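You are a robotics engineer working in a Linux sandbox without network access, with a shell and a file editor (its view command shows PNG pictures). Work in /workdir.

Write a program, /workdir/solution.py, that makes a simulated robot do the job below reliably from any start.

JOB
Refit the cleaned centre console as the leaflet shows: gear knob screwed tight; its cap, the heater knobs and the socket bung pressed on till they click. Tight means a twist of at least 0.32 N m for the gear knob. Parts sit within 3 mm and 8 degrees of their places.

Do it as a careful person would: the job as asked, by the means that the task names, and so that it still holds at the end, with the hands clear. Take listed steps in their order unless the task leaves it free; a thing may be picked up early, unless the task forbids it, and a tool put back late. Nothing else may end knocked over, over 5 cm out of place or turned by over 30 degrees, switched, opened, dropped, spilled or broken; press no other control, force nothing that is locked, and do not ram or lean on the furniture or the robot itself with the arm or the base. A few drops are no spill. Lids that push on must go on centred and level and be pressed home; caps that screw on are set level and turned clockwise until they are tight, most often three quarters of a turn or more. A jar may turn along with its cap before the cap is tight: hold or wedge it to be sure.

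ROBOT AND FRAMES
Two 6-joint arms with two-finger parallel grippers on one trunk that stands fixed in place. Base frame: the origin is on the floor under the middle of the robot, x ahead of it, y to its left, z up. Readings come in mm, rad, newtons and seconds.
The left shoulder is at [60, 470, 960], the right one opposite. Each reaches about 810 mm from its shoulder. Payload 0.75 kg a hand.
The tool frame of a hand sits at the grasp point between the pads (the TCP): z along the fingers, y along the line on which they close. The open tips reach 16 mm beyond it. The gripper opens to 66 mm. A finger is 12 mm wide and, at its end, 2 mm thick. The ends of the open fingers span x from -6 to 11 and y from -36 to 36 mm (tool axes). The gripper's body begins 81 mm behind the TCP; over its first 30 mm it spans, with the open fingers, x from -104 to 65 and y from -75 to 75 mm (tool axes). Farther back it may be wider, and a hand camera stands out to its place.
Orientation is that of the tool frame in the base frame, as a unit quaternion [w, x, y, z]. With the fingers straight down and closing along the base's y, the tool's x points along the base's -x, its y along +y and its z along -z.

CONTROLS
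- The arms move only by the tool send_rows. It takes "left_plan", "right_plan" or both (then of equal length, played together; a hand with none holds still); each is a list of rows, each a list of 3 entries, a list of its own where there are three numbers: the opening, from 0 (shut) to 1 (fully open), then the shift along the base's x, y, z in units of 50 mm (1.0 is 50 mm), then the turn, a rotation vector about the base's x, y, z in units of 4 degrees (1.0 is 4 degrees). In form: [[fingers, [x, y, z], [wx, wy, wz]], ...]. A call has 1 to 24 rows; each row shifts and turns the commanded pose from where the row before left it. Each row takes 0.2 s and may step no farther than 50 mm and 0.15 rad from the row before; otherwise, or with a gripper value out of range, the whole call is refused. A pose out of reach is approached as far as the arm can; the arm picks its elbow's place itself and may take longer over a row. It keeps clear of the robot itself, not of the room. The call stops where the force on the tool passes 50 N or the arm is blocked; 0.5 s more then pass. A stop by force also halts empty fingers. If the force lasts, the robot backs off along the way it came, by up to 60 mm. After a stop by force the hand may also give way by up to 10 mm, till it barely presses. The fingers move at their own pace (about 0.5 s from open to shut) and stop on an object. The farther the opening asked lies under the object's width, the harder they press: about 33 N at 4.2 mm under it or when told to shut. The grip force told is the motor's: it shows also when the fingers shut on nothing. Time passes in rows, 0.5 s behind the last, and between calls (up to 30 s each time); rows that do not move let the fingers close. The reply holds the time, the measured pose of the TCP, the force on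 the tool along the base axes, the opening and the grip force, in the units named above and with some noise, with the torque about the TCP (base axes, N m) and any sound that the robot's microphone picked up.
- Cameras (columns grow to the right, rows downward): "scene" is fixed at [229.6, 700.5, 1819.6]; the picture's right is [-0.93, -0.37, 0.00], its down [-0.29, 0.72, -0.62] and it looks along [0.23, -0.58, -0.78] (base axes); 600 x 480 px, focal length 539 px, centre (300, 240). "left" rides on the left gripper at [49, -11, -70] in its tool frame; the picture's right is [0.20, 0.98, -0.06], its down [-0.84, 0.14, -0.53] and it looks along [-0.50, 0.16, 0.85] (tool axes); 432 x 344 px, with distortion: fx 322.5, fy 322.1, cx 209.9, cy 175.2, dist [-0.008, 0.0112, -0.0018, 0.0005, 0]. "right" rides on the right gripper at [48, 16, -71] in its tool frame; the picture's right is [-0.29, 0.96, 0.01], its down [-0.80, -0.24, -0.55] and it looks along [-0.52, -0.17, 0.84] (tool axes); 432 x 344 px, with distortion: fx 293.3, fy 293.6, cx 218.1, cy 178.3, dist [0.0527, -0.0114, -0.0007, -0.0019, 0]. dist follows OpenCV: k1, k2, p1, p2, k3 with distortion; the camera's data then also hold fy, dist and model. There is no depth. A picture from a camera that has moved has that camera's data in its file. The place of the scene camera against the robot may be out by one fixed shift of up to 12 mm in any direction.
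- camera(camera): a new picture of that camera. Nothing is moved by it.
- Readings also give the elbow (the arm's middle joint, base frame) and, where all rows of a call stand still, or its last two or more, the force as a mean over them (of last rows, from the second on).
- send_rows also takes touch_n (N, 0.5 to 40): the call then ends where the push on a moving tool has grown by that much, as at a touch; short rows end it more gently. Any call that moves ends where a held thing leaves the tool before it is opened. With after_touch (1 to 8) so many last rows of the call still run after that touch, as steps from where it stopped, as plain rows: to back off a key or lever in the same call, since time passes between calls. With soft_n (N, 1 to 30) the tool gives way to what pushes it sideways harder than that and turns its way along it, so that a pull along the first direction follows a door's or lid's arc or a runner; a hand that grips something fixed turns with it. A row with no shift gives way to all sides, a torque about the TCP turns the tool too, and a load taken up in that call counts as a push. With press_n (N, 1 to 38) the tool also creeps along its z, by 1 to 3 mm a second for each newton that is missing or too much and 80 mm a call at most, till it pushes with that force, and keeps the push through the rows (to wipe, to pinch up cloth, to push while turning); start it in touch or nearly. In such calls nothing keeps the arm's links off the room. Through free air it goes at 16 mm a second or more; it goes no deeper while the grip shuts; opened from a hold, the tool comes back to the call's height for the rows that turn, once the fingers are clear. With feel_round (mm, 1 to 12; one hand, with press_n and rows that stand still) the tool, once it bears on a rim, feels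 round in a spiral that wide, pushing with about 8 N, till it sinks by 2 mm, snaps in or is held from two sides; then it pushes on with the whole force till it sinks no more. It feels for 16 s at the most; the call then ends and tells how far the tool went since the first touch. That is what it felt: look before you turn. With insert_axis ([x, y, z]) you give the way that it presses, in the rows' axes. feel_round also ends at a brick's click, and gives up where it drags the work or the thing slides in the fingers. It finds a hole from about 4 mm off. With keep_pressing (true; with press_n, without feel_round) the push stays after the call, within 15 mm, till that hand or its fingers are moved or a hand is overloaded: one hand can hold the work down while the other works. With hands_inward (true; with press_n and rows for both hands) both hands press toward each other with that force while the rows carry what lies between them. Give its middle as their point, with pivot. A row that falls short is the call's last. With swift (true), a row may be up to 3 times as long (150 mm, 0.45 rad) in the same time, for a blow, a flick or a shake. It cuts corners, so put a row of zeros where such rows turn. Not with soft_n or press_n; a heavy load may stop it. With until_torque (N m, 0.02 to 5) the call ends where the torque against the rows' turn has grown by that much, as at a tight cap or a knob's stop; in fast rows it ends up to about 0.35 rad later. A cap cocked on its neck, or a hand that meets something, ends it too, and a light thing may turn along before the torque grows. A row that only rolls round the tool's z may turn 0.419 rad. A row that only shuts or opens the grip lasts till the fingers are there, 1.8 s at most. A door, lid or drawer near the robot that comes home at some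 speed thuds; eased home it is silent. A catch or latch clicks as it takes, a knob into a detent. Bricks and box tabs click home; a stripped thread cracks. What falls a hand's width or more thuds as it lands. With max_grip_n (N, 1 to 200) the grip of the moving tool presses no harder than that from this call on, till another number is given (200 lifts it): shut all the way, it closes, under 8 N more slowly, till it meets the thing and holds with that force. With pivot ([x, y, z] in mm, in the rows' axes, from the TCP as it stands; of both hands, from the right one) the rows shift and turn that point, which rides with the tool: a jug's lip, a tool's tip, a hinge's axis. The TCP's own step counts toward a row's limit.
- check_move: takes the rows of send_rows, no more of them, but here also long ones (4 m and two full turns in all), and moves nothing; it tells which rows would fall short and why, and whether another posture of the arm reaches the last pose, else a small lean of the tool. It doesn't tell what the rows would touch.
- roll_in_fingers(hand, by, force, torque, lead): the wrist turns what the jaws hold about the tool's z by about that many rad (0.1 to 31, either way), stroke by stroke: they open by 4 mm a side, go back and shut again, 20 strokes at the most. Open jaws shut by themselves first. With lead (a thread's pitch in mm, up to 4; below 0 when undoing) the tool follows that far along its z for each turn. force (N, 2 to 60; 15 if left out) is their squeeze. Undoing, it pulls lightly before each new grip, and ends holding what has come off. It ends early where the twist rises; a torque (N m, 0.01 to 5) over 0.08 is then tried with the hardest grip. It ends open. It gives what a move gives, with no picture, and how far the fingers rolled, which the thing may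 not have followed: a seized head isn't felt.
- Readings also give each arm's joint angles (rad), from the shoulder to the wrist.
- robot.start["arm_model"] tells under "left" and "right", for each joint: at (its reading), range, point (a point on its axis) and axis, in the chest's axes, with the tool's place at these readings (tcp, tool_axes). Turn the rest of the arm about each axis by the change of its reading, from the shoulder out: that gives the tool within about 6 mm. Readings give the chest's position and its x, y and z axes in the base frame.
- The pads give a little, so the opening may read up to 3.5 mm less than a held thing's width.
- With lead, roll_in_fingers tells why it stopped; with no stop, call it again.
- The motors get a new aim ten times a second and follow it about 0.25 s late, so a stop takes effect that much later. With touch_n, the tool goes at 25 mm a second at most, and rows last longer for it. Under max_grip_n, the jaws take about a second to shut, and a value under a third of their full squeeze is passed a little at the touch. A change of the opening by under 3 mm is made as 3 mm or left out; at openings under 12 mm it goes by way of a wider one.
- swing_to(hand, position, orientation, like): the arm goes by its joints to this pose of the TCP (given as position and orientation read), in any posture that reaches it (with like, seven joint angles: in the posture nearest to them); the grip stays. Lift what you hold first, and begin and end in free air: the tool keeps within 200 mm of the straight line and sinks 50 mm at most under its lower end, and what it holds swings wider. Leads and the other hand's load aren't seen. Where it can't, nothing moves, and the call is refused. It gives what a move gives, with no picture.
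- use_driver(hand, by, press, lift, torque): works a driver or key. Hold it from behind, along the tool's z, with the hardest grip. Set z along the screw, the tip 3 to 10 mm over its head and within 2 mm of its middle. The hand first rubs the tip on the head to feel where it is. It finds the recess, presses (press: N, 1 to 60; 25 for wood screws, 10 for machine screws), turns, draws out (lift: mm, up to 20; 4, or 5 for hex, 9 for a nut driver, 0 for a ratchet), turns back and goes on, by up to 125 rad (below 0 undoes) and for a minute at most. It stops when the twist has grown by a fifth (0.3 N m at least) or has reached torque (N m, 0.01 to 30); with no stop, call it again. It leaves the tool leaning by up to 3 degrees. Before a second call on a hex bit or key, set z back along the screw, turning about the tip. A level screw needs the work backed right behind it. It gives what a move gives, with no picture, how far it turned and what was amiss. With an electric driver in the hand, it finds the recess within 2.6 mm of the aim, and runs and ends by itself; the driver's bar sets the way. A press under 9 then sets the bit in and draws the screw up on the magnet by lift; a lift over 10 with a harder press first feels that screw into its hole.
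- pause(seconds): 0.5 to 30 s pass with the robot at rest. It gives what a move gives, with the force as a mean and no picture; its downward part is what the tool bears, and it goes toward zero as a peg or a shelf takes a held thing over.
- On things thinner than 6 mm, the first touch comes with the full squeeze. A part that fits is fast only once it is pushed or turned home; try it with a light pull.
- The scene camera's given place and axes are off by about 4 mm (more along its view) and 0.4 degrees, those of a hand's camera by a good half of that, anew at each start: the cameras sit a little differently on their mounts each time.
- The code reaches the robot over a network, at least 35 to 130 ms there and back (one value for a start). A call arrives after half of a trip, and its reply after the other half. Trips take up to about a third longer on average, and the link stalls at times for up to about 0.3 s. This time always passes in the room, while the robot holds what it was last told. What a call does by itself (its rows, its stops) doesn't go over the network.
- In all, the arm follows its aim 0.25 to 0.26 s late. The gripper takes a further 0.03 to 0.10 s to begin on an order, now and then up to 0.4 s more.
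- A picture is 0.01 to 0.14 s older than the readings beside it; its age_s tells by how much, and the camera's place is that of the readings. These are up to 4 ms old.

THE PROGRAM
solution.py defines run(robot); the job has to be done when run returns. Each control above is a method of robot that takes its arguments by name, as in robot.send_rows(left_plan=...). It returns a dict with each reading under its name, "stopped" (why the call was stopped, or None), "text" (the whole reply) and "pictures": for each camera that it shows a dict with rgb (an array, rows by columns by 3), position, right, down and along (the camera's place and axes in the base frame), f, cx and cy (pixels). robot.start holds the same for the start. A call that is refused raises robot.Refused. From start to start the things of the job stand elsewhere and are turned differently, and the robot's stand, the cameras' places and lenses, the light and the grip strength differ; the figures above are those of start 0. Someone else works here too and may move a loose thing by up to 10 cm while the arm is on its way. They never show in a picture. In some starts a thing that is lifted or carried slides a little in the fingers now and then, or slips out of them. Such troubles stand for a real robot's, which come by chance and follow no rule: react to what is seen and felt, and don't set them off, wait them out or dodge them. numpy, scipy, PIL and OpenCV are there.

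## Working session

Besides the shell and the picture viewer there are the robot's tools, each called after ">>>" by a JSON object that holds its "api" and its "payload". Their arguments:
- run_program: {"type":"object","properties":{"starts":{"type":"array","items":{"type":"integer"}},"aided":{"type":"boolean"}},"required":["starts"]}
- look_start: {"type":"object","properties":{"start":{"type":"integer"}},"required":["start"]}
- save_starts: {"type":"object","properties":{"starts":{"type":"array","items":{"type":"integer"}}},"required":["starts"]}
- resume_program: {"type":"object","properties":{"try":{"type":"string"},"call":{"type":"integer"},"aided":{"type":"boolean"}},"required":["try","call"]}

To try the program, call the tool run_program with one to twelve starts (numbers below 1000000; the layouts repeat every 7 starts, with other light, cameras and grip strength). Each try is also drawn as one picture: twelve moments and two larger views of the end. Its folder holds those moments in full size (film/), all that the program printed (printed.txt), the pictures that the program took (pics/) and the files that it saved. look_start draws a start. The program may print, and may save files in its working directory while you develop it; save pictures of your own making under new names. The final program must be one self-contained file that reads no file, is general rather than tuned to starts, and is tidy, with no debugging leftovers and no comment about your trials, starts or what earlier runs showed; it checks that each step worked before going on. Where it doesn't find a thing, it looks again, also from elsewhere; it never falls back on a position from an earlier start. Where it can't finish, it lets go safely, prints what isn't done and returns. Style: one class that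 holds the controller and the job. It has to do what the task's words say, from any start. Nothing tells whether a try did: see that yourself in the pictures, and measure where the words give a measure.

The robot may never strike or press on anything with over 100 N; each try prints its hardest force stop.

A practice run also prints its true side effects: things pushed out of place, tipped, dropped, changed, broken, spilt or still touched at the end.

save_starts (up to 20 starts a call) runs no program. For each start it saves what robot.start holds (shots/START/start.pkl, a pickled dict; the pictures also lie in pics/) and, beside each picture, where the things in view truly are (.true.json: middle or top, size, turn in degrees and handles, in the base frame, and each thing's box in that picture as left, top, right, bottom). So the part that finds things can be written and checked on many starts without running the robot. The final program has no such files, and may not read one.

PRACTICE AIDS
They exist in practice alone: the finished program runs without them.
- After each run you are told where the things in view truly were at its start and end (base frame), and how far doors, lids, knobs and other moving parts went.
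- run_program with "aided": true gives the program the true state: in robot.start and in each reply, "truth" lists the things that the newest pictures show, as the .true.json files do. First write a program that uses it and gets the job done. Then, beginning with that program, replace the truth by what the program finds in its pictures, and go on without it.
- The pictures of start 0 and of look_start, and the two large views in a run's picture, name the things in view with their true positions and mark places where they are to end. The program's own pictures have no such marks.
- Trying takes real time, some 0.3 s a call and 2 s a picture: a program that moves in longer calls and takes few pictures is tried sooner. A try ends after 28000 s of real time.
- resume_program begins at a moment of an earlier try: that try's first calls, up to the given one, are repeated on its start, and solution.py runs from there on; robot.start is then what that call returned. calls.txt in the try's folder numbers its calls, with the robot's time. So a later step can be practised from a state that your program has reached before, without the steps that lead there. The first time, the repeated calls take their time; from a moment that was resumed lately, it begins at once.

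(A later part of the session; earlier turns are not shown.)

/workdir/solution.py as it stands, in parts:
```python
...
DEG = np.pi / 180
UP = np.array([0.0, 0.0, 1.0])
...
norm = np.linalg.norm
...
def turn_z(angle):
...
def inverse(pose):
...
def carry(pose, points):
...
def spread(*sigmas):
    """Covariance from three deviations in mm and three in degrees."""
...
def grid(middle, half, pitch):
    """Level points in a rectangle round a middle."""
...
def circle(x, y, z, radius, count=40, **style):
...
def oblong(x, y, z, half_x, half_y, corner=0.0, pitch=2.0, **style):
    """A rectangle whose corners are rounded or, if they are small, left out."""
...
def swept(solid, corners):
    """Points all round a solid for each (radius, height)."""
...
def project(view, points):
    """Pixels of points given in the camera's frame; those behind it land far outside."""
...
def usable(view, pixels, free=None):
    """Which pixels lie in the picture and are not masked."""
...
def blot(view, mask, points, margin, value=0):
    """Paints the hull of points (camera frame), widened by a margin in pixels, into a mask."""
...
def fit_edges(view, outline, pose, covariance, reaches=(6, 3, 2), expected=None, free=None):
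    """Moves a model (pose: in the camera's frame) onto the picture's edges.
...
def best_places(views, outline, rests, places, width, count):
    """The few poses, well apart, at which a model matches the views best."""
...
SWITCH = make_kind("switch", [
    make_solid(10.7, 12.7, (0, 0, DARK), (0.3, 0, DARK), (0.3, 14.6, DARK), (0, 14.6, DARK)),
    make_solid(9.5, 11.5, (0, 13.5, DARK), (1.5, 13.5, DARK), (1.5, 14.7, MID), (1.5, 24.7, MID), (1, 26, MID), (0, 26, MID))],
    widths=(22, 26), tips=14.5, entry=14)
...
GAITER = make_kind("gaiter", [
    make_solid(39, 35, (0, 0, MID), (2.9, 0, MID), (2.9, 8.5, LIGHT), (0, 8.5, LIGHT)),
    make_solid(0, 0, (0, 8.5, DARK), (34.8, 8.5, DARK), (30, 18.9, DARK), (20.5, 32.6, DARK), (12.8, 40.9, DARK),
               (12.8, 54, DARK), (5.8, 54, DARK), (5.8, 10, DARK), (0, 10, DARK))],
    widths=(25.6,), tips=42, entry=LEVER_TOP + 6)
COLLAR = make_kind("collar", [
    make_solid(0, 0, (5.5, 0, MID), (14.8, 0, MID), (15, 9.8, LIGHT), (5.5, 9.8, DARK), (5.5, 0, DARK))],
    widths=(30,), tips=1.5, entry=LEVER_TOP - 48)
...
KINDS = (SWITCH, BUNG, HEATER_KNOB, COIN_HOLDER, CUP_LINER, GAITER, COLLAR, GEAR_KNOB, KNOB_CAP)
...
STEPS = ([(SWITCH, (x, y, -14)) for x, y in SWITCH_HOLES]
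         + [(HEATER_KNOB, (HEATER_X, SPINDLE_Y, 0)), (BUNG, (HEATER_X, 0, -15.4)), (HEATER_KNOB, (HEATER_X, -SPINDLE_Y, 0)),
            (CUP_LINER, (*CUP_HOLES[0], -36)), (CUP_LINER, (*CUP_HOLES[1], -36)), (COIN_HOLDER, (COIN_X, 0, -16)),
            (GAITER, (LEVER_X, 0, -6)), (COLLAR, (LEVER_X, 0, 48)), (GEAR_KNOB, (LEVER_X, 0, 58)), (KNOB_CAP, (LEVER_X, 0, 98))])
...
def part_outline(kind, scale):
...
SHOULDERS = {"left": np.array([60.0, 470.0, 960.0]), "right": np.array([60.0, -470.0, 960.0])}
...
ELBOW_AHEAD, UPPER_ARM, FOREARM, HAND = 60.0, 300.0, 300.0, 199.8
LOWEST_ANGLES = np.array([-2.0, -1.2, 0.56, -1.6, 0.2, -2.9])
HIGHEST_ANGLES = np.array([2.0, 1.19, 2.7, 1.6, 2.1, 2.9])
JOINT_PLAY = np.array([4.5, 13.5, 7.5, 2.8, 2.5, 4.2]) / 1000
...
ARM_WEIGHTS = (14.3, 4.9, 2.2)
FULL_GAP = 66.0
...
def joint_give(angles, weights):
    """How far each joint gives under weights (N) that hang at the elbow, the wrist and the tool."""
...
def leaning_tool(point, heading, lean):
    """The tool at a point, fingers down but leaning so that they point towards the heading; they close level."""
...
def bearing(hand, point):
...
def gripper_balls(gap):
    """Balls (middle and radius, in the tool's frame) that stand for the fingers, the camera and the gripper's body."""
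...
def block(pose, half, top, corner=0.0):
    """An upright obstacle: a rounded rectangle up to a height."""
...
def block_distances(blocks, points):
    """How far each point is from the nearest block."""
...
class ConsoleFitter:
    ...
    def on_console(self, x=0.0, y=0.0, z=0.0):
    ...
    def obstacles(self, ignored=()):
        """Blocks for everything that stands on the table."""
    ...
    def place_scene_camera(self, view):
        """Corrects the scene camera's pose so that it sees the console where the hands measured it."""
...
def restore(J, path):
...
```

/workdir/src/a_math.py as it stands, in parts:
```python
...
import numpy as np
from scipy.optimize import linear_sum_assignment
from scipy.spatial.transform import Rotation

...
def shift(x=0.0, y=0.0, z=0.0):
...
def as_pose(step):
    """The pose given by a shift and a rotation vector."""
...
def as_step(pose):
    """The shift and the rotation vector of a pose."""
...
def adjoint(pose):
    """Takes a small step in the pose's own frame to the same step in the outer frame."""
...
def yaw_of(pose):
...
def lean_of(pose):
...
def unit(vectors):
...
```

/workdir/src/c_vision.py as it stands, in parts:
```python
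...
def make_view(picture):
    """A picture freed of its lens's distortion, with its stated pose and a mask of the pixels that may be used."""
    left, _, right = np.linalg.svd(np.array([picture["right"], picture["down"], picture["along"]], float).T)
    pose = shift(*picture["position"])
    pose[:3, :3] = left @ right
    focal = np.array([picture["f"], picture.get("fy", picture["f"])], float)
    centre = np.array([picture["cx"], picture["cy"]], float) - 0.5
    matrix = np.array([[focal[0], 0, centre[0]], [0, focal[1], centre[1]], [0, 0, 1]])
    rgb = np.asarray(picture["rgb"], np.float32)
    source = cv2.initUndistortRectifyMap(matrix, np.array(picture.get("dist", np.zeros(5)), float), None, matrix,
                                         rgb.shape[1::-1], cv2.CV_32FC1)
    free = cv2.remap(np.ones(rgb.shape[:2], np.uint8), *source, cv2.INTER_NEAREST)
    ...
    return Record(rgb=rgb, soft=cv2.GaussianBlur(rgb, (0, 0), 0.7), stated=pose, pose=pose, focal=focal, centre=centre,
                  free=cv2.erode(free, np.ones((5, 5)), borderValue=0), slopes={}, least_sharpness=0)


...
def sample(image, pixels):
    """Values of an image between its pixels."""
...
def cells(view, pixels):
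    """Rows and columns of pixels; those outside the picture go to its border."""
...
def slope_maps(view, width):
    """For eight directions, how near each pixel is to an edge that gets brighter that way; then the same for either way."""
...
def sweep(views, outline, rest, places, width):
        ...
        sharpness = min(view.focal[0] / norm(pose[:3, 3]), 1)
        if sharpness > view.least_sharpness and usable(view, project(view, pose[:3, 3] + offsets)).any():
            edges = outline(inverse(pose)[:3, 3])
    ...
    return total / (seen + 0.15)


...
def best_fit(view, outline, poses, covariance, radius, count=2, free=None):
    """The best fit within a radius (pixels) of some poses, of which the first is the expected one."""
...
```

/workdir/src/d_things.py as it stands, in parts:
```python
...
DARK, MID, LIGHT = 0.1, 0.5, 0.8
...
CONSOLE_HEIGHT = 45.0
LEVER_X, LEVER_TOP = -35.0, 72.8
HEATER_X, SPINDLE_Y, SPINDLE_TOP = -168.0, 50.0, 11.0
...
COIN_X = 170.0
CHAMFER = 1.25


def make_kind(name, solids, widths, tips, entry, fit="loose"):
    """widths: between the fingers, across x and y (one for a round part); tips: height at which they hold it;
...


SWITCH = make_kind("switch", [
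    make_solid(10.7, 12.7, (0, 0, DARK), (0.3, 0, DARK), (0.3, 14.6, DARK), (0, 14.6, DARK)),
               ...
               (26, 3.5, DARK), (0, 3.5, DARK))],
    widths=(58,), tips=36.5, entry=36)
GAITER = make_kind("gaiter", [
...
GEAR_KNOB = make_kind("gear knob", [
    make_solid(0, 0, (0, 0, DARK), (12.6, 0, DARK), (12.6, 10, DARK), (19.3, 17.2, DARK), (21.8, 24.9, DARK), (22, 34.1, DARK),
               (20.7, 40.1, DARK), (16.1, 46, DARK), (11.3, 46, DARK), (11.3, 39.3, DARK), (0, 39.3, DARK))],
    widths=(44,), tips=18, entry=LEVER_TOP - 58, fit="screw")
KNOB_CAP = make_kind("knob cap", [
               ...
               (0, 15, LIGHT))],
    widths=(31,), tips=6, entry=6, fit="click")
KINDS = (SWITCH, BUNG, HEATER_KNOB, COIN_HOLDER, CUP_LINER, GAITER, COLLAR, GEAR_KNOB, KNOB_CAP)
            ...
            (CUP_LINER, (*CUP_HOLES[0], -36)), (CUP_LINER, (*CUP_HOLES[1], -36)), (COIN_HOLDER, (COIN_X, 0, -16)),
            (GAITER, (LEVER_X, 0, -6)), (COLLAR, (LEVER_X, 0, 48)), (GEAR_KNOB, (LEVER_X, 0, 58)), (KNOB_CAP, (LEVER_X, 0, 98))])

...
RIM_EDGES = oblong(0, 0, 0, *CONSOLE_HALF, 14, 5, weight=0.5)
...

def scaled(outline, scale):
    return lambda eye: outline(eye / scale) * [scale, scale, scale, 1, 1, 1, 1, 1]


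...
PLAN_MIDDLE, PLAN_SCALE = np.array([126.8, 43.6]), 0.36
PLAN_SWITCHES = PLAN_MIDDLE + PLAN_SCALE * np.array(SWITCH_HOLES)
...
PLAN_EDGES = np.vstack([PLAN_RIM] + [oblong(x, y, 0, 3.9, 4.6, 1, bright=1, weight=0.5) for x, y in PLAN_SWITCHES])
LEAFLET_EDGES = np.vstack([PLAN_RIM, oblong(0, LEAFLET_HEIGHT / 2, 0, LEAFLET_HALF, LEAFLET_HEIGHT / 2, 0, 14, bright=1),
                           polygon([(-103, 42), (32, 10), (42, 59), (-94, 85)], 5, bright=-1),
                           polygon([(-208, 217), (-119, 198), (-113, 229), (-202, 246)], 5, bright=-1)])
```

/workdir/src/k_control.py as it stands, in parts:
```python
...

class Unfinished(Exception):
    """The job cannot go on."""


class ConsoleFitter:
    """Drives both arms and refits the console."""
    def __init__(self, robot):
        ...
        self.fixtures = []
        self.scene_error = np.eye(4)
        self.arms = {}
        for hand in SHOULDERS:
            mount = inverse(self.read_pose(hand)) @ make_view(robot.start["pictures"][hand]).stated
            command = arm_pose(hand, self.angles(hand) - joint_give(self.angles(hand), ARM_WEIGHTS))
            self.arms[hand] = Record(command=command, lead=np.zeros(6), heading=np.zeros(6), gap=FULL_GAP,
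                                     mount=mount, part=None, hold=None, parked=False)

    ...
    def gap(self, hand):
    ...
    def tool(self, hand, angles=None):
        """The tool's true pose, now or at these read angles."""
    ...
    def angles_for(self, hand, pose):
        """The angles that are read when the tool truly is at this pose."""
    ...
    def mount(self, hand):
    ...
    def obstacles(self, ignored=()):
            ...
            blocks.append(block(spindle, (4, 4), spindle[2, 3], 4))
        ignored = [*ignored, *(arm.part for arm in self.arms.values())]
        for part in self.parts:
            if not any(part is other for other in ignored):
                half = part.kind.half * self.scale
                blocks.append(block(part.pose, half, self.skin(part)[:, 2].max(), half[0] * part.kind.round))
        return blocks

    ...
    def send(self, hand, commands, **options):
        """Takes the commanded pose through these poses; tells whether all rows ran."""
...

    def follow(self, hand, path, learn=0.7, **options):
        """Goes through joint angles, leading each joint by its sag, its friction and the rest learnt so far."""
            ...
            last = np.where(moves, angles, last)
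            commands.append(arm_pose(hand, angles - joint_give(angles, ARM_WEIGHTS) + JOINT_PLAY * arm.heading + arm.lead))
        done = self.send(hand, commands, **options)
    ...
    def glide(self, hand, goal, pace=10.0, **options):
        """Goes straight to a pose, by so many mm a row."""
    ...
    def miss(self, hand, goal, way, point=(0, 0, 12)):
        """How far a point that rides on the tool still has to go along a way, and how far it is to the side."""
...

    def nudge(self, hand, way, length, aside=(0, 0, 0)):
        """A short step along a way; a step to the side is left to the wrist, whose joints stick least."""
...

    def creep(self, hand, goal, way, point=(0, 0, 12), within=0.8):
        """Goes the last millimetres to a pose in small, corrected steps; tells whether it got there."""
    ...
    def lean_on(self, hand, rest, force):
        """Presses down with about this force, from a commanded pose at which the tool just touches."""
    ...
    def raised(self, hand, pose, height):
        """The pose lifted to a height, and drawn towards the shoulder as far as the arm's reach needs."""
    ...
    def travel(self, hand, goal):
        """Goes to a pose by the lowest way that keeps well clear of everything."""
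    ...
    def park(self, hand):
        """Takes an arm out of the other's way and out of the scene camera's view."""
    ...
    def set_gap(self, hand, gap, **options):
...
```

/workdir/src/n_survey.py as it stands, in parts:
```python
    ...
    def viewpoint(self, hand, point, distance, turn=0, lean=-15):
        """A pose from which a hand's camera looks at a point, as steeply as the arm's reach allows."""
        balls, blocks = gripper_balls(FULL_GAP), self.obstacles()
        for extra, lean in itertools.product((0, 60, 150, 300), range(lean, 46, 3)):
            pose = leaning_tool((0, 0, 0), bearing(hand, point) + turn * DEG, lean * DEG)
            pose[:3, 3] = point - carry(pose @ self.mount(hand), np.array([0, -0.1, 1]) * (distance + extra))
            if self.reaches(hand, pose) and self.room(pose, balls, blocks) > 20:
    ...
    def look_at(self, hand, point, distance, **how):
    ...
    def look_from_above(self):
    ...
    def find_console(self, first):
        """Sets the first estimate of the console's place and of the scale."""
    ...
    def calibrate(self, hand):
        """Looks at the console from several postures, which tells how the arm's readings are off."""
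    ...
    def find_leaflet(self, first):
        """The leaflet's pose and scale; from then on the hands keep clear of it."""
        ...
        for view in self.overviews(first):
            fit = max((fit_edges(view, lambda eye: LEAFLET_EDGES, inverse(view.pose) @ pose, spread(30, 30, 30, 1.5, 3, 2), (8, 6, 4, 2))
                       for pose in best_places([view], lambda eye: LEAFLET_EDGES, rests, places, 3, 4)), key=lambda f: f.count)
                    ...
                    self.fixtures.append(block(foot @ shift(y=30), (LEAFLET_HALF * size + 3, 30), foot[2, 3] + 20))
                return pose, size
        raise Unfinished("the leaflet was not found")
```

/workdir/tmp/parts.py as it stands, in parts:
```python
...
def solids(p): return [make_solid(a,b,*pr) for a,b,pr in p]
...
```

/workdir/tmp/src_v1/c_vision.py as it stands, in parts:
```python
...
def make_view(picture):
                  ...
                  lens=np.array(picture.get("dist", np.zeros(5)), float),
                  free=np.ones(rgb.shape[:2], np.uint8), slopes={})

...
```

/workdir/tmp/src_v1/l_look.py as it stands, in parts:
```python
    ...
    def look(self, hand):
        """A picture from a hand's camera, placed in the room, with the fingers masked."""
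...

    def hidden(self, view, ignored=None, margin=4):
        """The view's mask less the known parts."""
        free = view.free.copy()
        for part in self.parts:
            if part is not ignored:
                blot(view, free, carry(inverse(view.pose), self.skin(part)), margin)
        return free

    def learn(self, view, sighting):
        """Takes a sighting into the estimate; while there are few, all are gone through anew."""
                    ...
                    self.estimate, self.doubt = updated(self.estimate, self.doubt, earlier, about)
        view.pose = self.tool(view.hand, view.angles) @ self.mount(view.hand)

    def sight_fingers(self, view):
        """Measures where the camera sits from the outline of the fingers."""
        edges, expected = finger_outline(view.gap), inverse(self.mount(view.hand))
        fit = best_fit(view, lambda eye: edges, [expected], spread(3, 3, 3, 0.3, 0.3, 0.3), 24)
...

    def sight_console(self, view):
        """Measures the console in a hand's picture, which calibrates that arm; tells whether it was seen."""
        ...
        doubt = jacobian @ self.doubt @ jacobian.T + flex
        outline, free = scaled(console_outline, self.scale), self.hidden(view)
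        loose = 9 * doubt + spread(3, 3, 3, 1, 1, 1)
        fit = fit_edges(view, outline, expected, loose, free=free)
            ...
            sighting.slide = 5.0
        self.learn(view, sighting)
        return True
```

View /workdir/tmp/m.png

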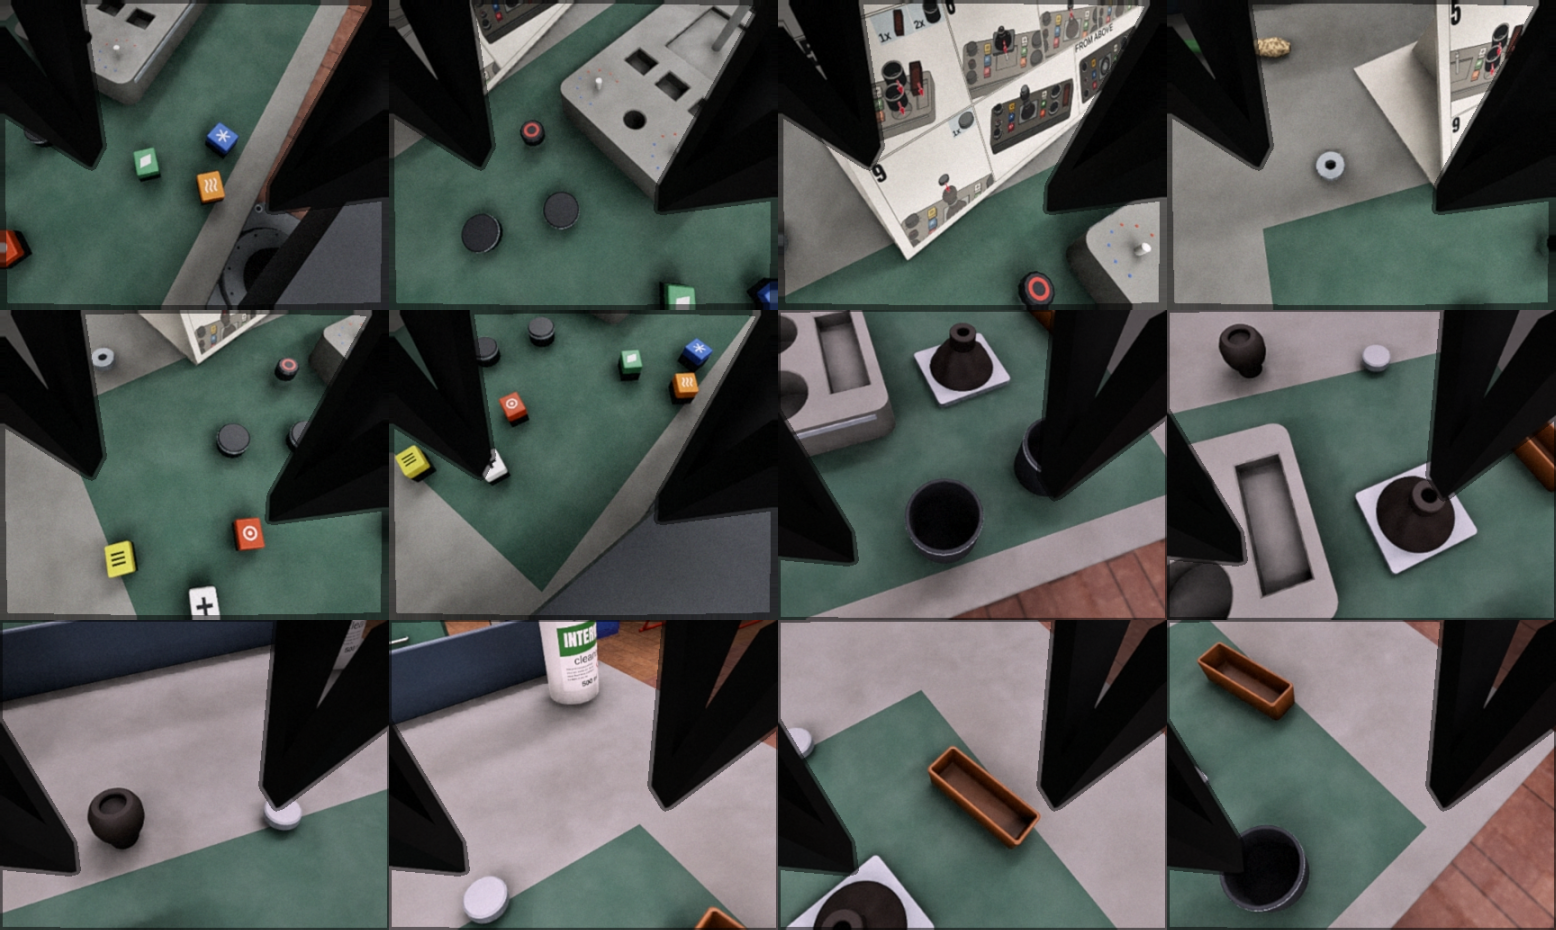

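View /workdir/tmp/m2.png

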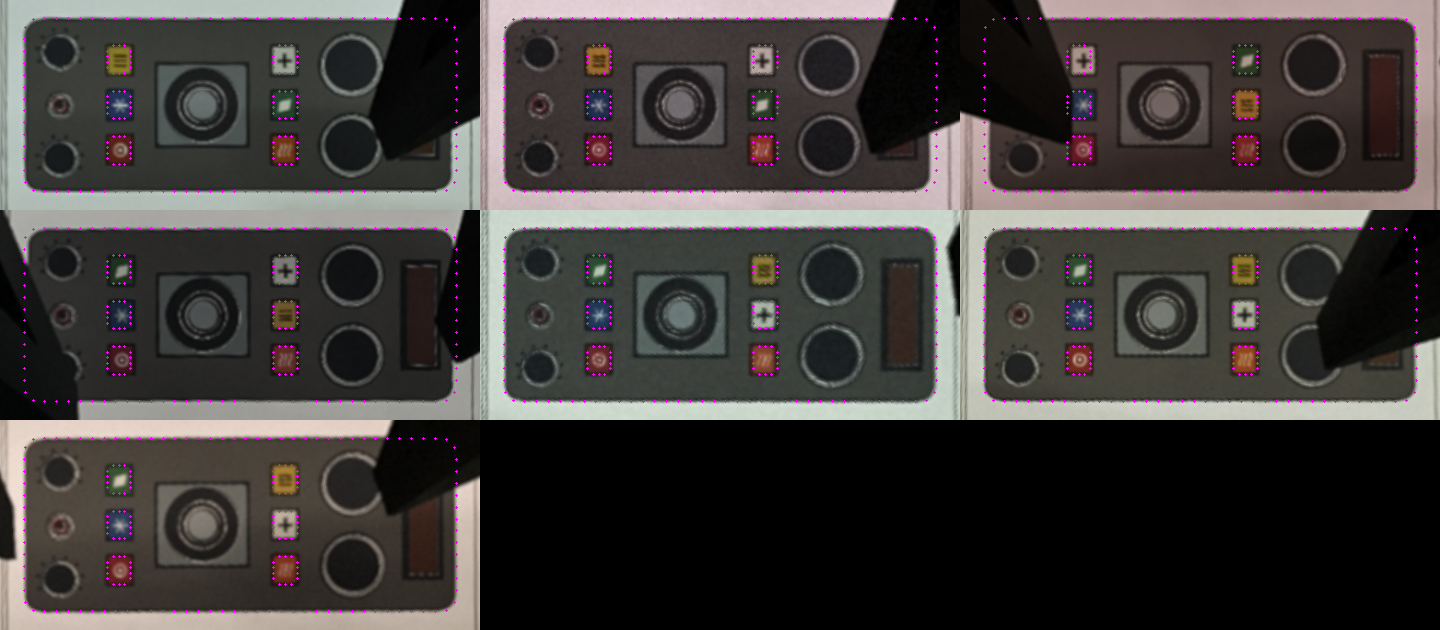

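```bash
cd /workdir && cat > tmp/det.py <<'EOF'
import sys,pickle,time
sys.path.insert(0,'/workdir')
from solution import *
J=object.__new__(ConsoleFitter)
names = {'gear gaiter': GAITER, 'gaiter collar': COLLAR}
for s in eval(sys.argv[1]):
    import glob
    restore(J,glob.glob(f'runs/017_start{s}/state*.pkl')[0])
    views,sc,lv,L,size,est=pickle.load(open(f'runs/017_start{s}/views.pkl','rb')); sc.pose=sc.stated; J.place_scene_camera(sc)
    truth=pickle.load(open(f'runs/017_start{s}/log.pkl','rb'))[0][2]['truth'][1:]
    places=grid([500,J.estimate[31],J.table],(340,620),3.5)
    places=places[block_distances(J.obstacles(),places+UP)>10]
    for v in views:
        v.least_sharpness=.55
        blot(v,v.free,carry(inverse(v.pose)@J.on_console(),J.scale*np.array([(x,y,z) for x in(-200,200) for y in(-80,80) for z in (0,-45)])),0)
        blot(v,v.free,carry(inverse(v.pose)@L,size*np.array([(x,y,0) for x in(-216,216) for y in(0,311)])),0)
    t0=time.time(); print('START',s,len(places))
    for kind in KINDS:
        n=sum(k is kind for k,_ in STEPS); o=part_outline(kind,J.scale)
        rests=[turn_z(a*DEG) for a in ([0] if kind.round else range(-180,0,15 if kind is not SWITCH else 20))]
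        t1=time.time(); P=best_places(views,o,rests,places,2,2*n+3); t2=time.time()
        out=[]
        for p in P:
            F=[]
            for v in views:
                e=inverse(v.pose)@p
                if e[2,3]>0 and norm(e[:3,3])<550 and usable(v,project(v,carry(e,kind.skin))).mean()>.5:
                    f=fit_edges(v,o,e,spread(4,4,1.5,.3,.3,.01 if kind.round else 8),(4,3,2)); F.append((f.support,f.seen*300/norm(e[:3,3])))
            F=np.array(F).reshape(-1,2); sc_=(F[:,0]*F[:,1]).sum()/(F[:,1].sum()+.1)
            t=min(truth,key=lambda t:norm(t['centre'][:2]-p[:2,3])); d=norm(t['centre'][:2]-p[:2,3]); k=names.get(t['name']) or [q for q in KINDS if q.name in t['name']][0]
            out.append('%.2f'%sc_+('*' if d<14 and k is kind else '(%s)'%(k.name[:6] if d<40 else '-')))
        print('  %-12s'%kind.name,' '.join(out),'%.1f %.1f'%(t2-t1,time.time()-t2))
EOF
python tmp/det.py '(7,15,9)' > tmp/o1.txt & python tmp/det.py '(10,11,12,13)' > tmp/o2.txt; wait; cat tmp/o1.txt tmp/o2.txt
```

```text
START 7 60676
  switch       0.66* 0.72* 0.67* 0.71* 0.72* 0.79* 0.49(heater) 0.43(knob c) 0.49(-) 0.47(heater) 0.63(-) 0.00(-) 0.00(-) 0.38(-) 0.50(collar) 7.6 0.2
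  socket bung  0.82(-) 0.37(switch) 0.39(switch) 0.38(collar) 0.39(switch) 0.8 0.1
  heater knob  0.91* 0.89* 0.46(switch) 0.34(knob c) 0.52(switch) 0.40(switch) 0.35(coin h) 0.7 0.1
  coin holder  0.67* 0.37(-) 0.00(-) 0.22(-) 0.00(-) 9.7 0.0
  cup liner    0.71* 0.73* 0.00(-) 0.00(-) 0.00(-) 0.00(-) 0.00(-) 1.0 0.0
  gaiter       0.78* 0.00(-) 0.00(-) 0.00(-) 0.00(-) 12.6 0.0
  collar       0.83* 0.52(switch) 0.41(knob c) 0.50(switch) 0.54(switch) 0.7 0.0
  gear knob    0.81* 0.00(-) 0.40(-) 0.00(-) 0.26(switch) 1.0 0.0
  knob cap     0.85* 0.68(collar) 0.77(heater) 0.47(switch) 0.70(heater) 0.7 0.1
START 15 56503
  switch       0.68* 0.72* 0.67* 0.66* 0.60* 0.49* 0.00(-) 0.00(-) 0.50(-) 0.53(heater) 0.49(heater) 0.46(collar) 0.38(-) 0.43(knob c) 0.53(-) 8.2 0.2
  socket bung  0.81(-) 0.43(switch) 0.00(-) 0.35(switch) 0.39(switch) 0.9 0.1
  heater knob  0.83* 0.85* 0.44(switch) 0.48(collar) 0.00(-) 0.00(-) 0.45(switch) 0.8 0.1
  coin holder  0.55(coin h) 0.44(-) 0.00(-) 0.42(-) 0.00(-) 10.3 0.0
  cup liner    0.69* 0.69* 0.00(-) 0.00(-) 0.33(-) 0.00(-) 0.31(-) 1.0 0.0
  gaiter       0.85* 0.00(-) 0.00(-) 0.00(-) 0.22(cup li) 13.1 0.0
  collar       0.81* 0.56(switch) 0.53(knob c) 0.54(switch) 0.58(switch) 0.7 0.1
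  gear knob    0.83(gear k) 0.00(-) 0.00(-) 0.26(cup li) 0.42(switch) 1.0 0.0
  knob cap     0.62(collar) 0.84(knob c) 0.48(switch) 0.84(heater) 0.51(switch) 0.7 0.1
START 9 60303
  switch       0.71* 0.71* 0.73* 0.62* 0.50(-) 0.43(knob c) 0.55(-) 0.49(heater) 0.58* 0.46(collar) 0.00(-) 0.44(heater) 0.43(-) 0.00(-) 0.00(-) 7.2 0.1
  socket bung  0.82(-) 0.35(switch) 0.38(switch) 0.00(-) 0.38(switch) 0.8 0.0
  heater knob  0.87* 0.84* 0.43(switch) 0.46(collar) 0.37(switch) 0.42(knob c) 0.35(switch) 0.7 0.1
  coin holder  0.65* 0.00(-) 0.00(-) 0.00(-) 0.43(-) 8.1 0.0
  cup liner    0.72* 0.66* 0.00(-) 0.00(-) 0.21(-) 0.00(switch) 0.20(-) 0.7 0.0
  gaiter       0.85* 0.00(-) 0.00(-) 0.00(-) 0.28(-) 10.3 0.0
  collar       0.84* 0.59(switch) 0.46(knob c) 0.48(-) 0.00(-) 0.6 0.0
  gear knob    0.78* 0.00(-) 0.00(-) 0.38(cup li) 0.28(switch) 0.8 0.0
  knob cap     0.77* 0.60(collar) 0.51(switch) 0.66(heater) 0.56(-) 0.6 0.0
START 10 58024
  switch       0.60(switch) 0.58(switch) 0.73(switch) 0.66(switch) 0.00(-) 0.45(-) 0.44(collar) 0.40(knob c) 0.00(-) 0.00(-) 0.45(heater) 0.46(heater) 0.32(coin h) 0.00(switch) 0.54(coin h) 7.9 0.2
  socket bung  0.75(-) 0.38(switch) 0.24(switch) 0.00(-) 0.31(collar) 0.8 0.1
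  heater knob  0.75(heater) 0.78(heater) 0.34(collar) 0.42(knob c) 0.37(switch) 0.00(-) 0.43(switch) 0.7 0.1
  coin holder  0.66* 0.00(-) 0.00(-) 0.00(-) 0.00(-) 9.8 0.0
  cup liner    0.66* 0.61* 0.00(-) 0.00(-) 0.00(switch) 0.22(gaiter) 0.00(-) 1.0 0.0
  gaiter       0.89* 0.21(-) 0.00(-) 0.00(-) 0.00(-) 12.9 0.0
  collar       0.75(collar) 0.49(-) 0.50(switch) 0.47(switch) 0.45(knob c) 0.7 0.1
  gear knob    0.85* 0.28(cup li) 0.30(cup li) 0.00(-) 0.00(switch) 1.0 0.0
  knob cap     0.66(collar) 0.72* 0.41(switch) 0.48(switch) 0.41(switch) 0.7 0.1
START 11 61530
  switch       0.70* 0.68* 0.76* 0.69* 0.64* 0.67* 0.50(-) 0.67(-) 0.44(heater) 0.47(knob c) 0.43(heater) 0.45(collar) 0.00(-) 0.49(-) 0.42(-) 8.7 0.2
  socket bung  0.76(-) 0.38(switch) 0.34(switch) 0.36(switch) 0.33(switch) 1.0 0.1
  heater knob  0.81* 0.80* 0.48(knob c) 0.44(collar) 0.42(switch) 0.44(switch) 0.45(switch) 0.8 0.1
  coin holder  0.70* 0.47(coin h) 0.00(-) 0.34(-) 0.00(-) 10.7 0.0
  cup liner    0.70* 0.67* 0.00(-) 0.35(-) 0.33(-) 0.00(-) 0.31(-) 1.1 0.0
  gaiter       0.89* 0.00(-) 0.00(-) 0.32(-) 0.00(-) 13.6 0.0
  collar       0.83* 0.50(knob c) 0.45(switch) 0.54(switch) 0.56(switch) 0.7 0.1
  gear knob    0.79* 0.29(cup li) 0.31(cup li) 0.00(-) 0.00(-) 1.1 0.0
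  knob cap     0.82* 0.66(collar) 0.54(switch) 0.49(switch) 0.48(switch) 0.7 0.1
START 12 60421
  switch       0.67* 0.71* 0.57* 0.75* 0.69* 0.68* 0.46(knob c) 0.00(-) 0.43(coin h) 0.46(heater) 0.49(heater) 0.00(-) 0.44(coin h) 0.38(collar) 0.44(-) 8.8 0.2
  socket bung  0.77(-) 0.39(switch) 0.36(switch) 0.47(switch) 0.27(switch) 0.8 0.1
  heater knob  0.78* 0.80* 0.44(knob c) 0.45(switch) 0.43(coin h) 0.43(switch) 0.40(switch) 0.7 0.1
  coin holder  0.69* 0.55(coin h) 0.00(-) 0.00(-) 0.00(-) 9.4 0.0
  cup liner    0.72* 0.70* 0.00(-) 0.00(-) 0.38(-) 0.37(-) 0.00(-) 0.9 0.0
  gaiter       0.79* 0.00(-) 0.00(-) 0.00(-) 0.00(-) 12.5 0.0
  collar       0.86* 0.49(knob c) 0.56(switch) 0.52(switch) 0.48(switch) 0.7 0.0
  gear knob    0.79* 0.00(-) 0.41(heater) 0.34(heater) 0.34(gaiter) 1.0 0.1
  knob cap     0.64(collar) 0.80* 0.57(switch) 0.47(switch) 0.48(switch) 0.7 0.1
START 13 61323
  switch       0.70* 0.76* 0.75* 0.68* 0.75* 0.67* 0.49(knob c) 0.00(-) 0.45(collar) 0.47(heater) 0.00(-) 0.53(-) 0.00(-) 0.00(-) 0.54(heater) 7.4 0.1
  socket bung  0.81(-) 0.45(switch) 0.40(collar) 0.33(switch) 0.35(switch) 0.7 0.1
  heater knob  0.88* 0.90* 0.45(switch) 0.34(knob c) 0.45(switch) 0.44(switch) 0.43(collar) 0.6 0.1
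  coin holder  0.74* 0.00(-) 0.00(-) 0.00(-) 0.00(-) 9.3 0.0
  cup liner    0.66* 0.54* 0.00(-) 0.00(-) 0.00(-) 0.00(-) 0.00(-) 0.9 0.0
  gaiter       0.83* 0.00(-) 0.00(-) 0.00(-) 0.42(-) 11.9 0.0
  collar       0.80* 0.44(knob c) 0.51(switch) 0.55(switch) 0.52(switch) 0.6 0.0
  gear knob    0.80* 0.45(switch) 0.00(-) 0.00(-) 0.00(-) 0.9 0.0
  knob cap     0.85* 0.63(collar) 0.53(switch) 0.49(switch) 0.48(switch) 0.7 0.1
```

```bash
cd /workdir && python - <<'EOF'
s=open('src/d_things.py').read()
a=s.index('def make_kind'); b=s.index('SWITCH = ')
s=s[:a]+'''def make_kind(name, solids, widths, tips, entry, fit="loose", bite=4.0, sides=(0.0,)):
    """A kind of part.

    widths: between the fingers, across x and y (one if it can be held from any side); sides: how far the grip
    lies beside its axis; tips: height of the fingertips; bite: how far behind them the fingers bear on it;
    entry: how far above its seat it first meets the console; fit: loose, click or screw.
    """
    half = np.max([solid.core + solid.corners[:, 0].max() for solid in solids], axis=0)
    crown = solids[-1]
    top = crown.corners[:, 1].argmax()
    return Record(name=name, solids=solids, widths=widths, tips=tips, entry=entry, fit=fit, bite=bite, sides=sides, half=half,
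                  height=crown.corners[top, 1], round=half[0] == half[1], shade=crown.shade[top],
                  face=swept(crown, crown.corners[[top]] - [2, 0])[0],
                  skin=np.vstack([swept(solid, solid.corners)[:, ::2].reshape(-1, 3) for solid in solids]))


'''+s[b:]
s=s.replace("widths=(58,), tips=36.5, entry=36)","widths=(4,), sides=(-27, 27), tips=37, entry=36, bite=5)")
s=s.replace('widths=(44,), tips=18, entry=LEVER_TOP - 58, fit="screw")','widths=(44,), tips=16, entry=LEVER_TOP - THREAD_START, fit="screw", bite=13)')
s=s.replace("widths=(31,), tips=6,","widths=(31,), tips=6.5,")
s=s.replace("LEVER_X, LEVER_TOP = -35.0, 72.8","LEVER_X, LEVER_TOP, THREAD_START = -35.0, 72.8, 68.6")
s=s.replace("(GEAR_KNOB, (LEVER_X, 0, 58))","(GEAR_KNOB, (LEVER_X, 0, THREAD_START))")
open('src/d_things.py','w').write(s)

s=open('src/k_control.py').read()
s=s.replace('''class Unfinished(Exception):
    """The job cannot go on."""


''','')
s=s.replace("        self.scene_error = np.eye(4)\n","        self.scene_error = np.eye(4)\n        self.screens = []\n        self.ground = None\n")
s=s.replace("hold=None, parked=False","hold=None, grip=None, parked=False, greys=[]")
s=s.replace("def follow(self, hand, path, learn=0.7, **options):","def follow(self, hand, path, learn=0.7, press=0.0, **options):")
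s=s.replace("joint_give(angles, ARM_WEIGHTS) + JOINT_PLAY","joint_give(angles, ARM_WEIGHTS - press * UP) + JOINT_PLAY")
s=s.replace('''        ignored = [*ignored, *(arm.part for arm in self.arms.values())]
        for part in self.parts:
            if not any(part is other for other in ignored):
                half = part.kind.half * self.scale
                blocks.append(block(part.pose, half, self.skin(part)[:, 2].max(), half[0] * part.kind.round))
''','''        for part in self.parts:
            if part not in (*ignored, *(arm.part for arm in self.arms.values())) and not part.lost:
                half = part.kind.half * self.scale
                blocks.append(block(part.pose, half, self.skin(part)[:, 2].max(), half[0] * part.kind.round))
''')
a=s.index("    def nudge"); b=s.index("    def creep")
s=s[:a]+'''    def swung(self, hand, way, aside):
        """The commanded pose moved across a way by the wrist alone, whose joints stick least."""
        x, y, _ = np.linalg.solve(np.column_stack([self.tool(hand)[:3, :2], way]), aside) / HAND
        return self.arms[hand].command @ shift(z=-HAND) @ as_pose([0, 0, 0, -y, x, 0]) @ shift(z=HAND)

    def nudge(self, hand, way, length, aside=(0, 0, 0)):
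        return self.send(hand, [shift(*way * length) @ self.swung(hand, way, aside)])

'''+s[b:]
open('src/k_control.py','w').write(s)

s=open('src/l_look.py').read()
s=s.replace('''            if part is not ignored:
''','''            if part is not ignored and not part.lost:
''')
s=s.replace('''        view.pose = self.tool(view.hand, view.angles) @ self.mount(view.hand)
''','''        view.pose = self.tool(view.hand, view.angles) @ self.mount(view.hand)
        for part in self.parts:
            if part.fitted:
                part.pose = self.on_console(*part.seat)
''')
s=s.replace('''    def sight_console(self, view):''','''    def console_edges(self, view):
        """The edges of the console and of the parts fitted so far that should show in a view."""
        expected = inverse(view.pose) @ self.on_console()
        eye = inverse(expected)[:3, 3]
        edges = scaled(console_outline, self.scale)(eye)
        pixels = project(view, carry(expected, edges[:, :3]))
        rows = [edges[usable(view, pixels, self.hidden(view, self.parts)) | ~usable(view, pixels)]]
        for part in self.parts:
            if part.fitted:
                foot = np.array(part.seat) * self.scale
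                rows.append(part_outline(part.kind, self.scale)(eye - foot) * ([1] * 7 + [0.3]) + np.pad(foot, (0, 5)))
        return np.vstack(rows)

    def sight_console(self, view):''')
s=s.replace('''    def hidden(self, view, ignored=None, margin=4):
        """The view's mask less the known parts."""
        free = view.free.copy()
        for part in self.parts:
            if part is not ignored and not part.lost:
                blot(view, free, carry(inverse(view.pose), self.skin(part)), margin)
''','''    def hidden(self, view, parts):
        """The view's mask less these parts."""
        free = view.free.copy()
        for part in parts:
            if not part.lost:
                blot(view, free, carry(inverse(view.pose), self.skin(part)), 4)
''')
s=s.replace('''        outline, free = scaled(console_outline, self.scale), self.hidden(view)
''','''        outline, free = rigid(self.console_edges(view)), self.hidden(view, [part for part in self.parts if not part.fitted])
''')
s=s.replace('''        self.learn(view, sighting)
        return True
''','''        self.learn(view, sighting)
        top = project(view, carry(fit.pose, RIM_EDGES[:, :3] * [0.98, 0.93, 0] * self.scale))
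        self.arms[view.hand].greys += list(sample(view.soft, top[usable(view, top, free)]))
        return True

    def colour(self, view, kind, pose):
        """The colour of a part's top (pose: in the camera's frame), with the console's grey as one."""
        pixels = project(view, carry(pose, kind.face * self.scale))
        shown = usable(view, pixels)
        return np.median(sample(view.rgb, pixels[shown | ~shown.any()]), axis=0) / np.median(self.arms[view.hand].greys, axis=0)

    def looks_like(self, part, colour):
        """Whether a colour suits a part."""
        if part.kind is SWITCH and part.colour is not None:
            switches = [other for other in self.parts if other.kind is SWITCH and other.colour is not None]
            return part is min(switches, key=lambda other: norm(unit(other.colour) - unit(colour))) and colour.max() > 0.4
        return {DARK: colour.mean() < 0.8, LIGHT: colour.mean() > 0.65}.get(part.kind.shade, True)

    def clashes(self, part, pose):
        """Whether another part is known to stand there."""
        return any(norm(other.pose[:2, 3] - pose[:2, 3]) < 0.8 * self.scale * (part.kind.half.min() + other.kind.half.min())
                   for other in self.parts if other is not part and not other.lost and not other.fitted)

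    def measure(self, view, part, doubt, radius, poses=None):
        """Fits a part near where it is thought to be; tells whether it is there."""
        poses = [inverse(view.pose) @ pose for pose in poses or [part.pose]]
        fit = best_fit(view, part_outline(part.kind, self.scale), poses, doubt_of(part.kind, doubt), radius, 3)
        if fit.support < 0.5 or fit.seen < 0.35 or self.clashes(part, view.pose @ fit.pose):
            return False
        if not self.looks_like(part, self.colour(view, part.kind, fit.pose)):
            return False
        part.pose = view.pose @ fit.pose
        return True

    def check_hold(self, hand):
        """Measures how the part sits in the fingers; gives the picture, or nothing if the part is gone."""
        arm, view = self.arms[hand], self.look(hand)
        kind, expected = arm.part.kind, inverse(self.mount(hand)) @ arm.hold
        outline, turn = part_outline(kind, self.scale), adjoint(inverse(arm.hold) @ inverse(arm.grip.pose) @ arm.grip.contact)
        fit = fit_edges(view, outline, expected, doubt_of(kind, turn @ spread(0.5, 0.4, 0.6, 0.5, 0.8, 0.6) @ turn.T))
        slid = best_fit(view, outline, [expected], doubt_of(kind, turn @ spread(3, 0.6, 5, 1, 8, 2) @ turn.T), 30)
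        if slid.support > fit.support + 0.1:
            fit = slid
        if fit.support < 0.35 or abs(self.gap(hand) - arm.grip.width) > 4.5:
            return None
        arm.hold = self.mount(hand) @ fit.pose
        arm.part.pose = self.tool(hand) @ arm.hold
        return view
''')
open('src/l_look.py','w').write(s)

s=open('src/d_things.py').read()
s=s.replace('''def scaled(outline, scale):''','''def rigid(edges):
    return lambda eye: edges


def doubt_of(kind, covariance):
    """The covariance of a part's pose; the yaw of a round one cannot be seen and is left alone."""
    keep = np.array([1, 1, 1, 1, 1, not kind.round])
    return covariance * np.outer(keep, keep)


def scaled(outline, scale):''')
open('src/d_things.py','w').write(s)

s=open('src/c_vision.py').read()
s=s.replace(", least_sharpness=0","").replace("if sharpness > view.least_sharpness and usable","if norm(pose[:3, 3]) < view.range and usable").replace("slopes={})","slopes={}, range=np.inf)")
s+='''def busy(views, places, radius):
    """Which places show in some view, and in none with only a plain surface for so many mm round them."""
    shown, plain = np.zeros((2, len(places)), bool)
    for view in views:
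        calm = (slope_maps(view, 1).max(0) < 0.22) * view.free
        points = carry(inverse(view.pose), places)
        where, near = cells(view, project(view, points)), norm(points, axis=1) < view.range
        shown |= near & (view.free[where] > 0)
        plain |= near & (cv2.distanceTransform(calm, cv2.DIST_L2, 3)[where] * points[:, 2] > radius * view.focal[0])
    return shown & ~plain


def colour_order(colours):
    """The indices of six colours in the order white, red, orange, yellow, green, blue."""
    colours = np.array(colours)
    white = (colours.min(1) ** 2 / colours.max(1)).argmax()
    red, green, blue = (colours / colours[white]).T
    hue = (np.arctan2(np.sqrt(3) * (green - blue), 2 * red - green - blue) + 60 * DEG) % (2 * np.pi)
    hue[white] = -1
    return np.argsort(hue)


'''
open('src/c_vision.py','w').write(s)

s=open('src/n_survey.py').read()
s=s.replace("Unfinished(","RuntimeError(").replace("lambda eye: LEAFLET_EDGES","rigid(LEAFLET_EDGES)")
s=s.replace('''        balls, blocks = gripper_balls(FULL_GAP), self.obstacles()
''','''        balls, blocks, eye = gripper_balls(FULL_GAP), self.obstacles(), self.mount(hand)[:3, 3]
''').replace("carry(pose @ self.mount(hand), np.array([0, -0.1, 1]) * (distance + extra))","carry(pose, eye + unit([20, 0, 0] - eye) * (distance + extra))")
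s=s.replace('''                return pose, size
''','''                self.screens.append(carry(pose, LEAFLET_EDGES[:, :3] * size))
                return pose, size
''')
s+='''
    def nearer_hands(self, point):
        return sorted(self.arms, key=lambda hand: norm(point - SHOULDERS[hand]))

    def read_leaflet(self, leaflet, size):
        """The colours that the leaflet's view from above shows in the switch holes."""
        middle = shift(*PLAN_MIDDLE * size)
        point, doubt = (leaflet @ middle)[:3, 3], adjoint(middle) @ spread(15, 15, 15, 2, 2, 2) @ adjoint(middle).T
        faces = size * np.array([oblong(x, y, 0, 2.9, 3.5, 0, 1)[:, :3] for x, y in PLAN_SWITCHES])
        for hand, (distance, turn) in itertools.product(self.nearer_hands(point), ((170, 0), (220, -15), (280, 15))):
            view = self.look_at(hand, point, distance, turn=turn, lean=21)
            poses = [inverse(view.pose) @ leaflet @ shift(z=depth) for depth in (0, -10, 10, -20, 20)]
            fit = best_fit(view, scaled(rigid(PLAN_EDGES), size), poses, doubt, 60, 4)
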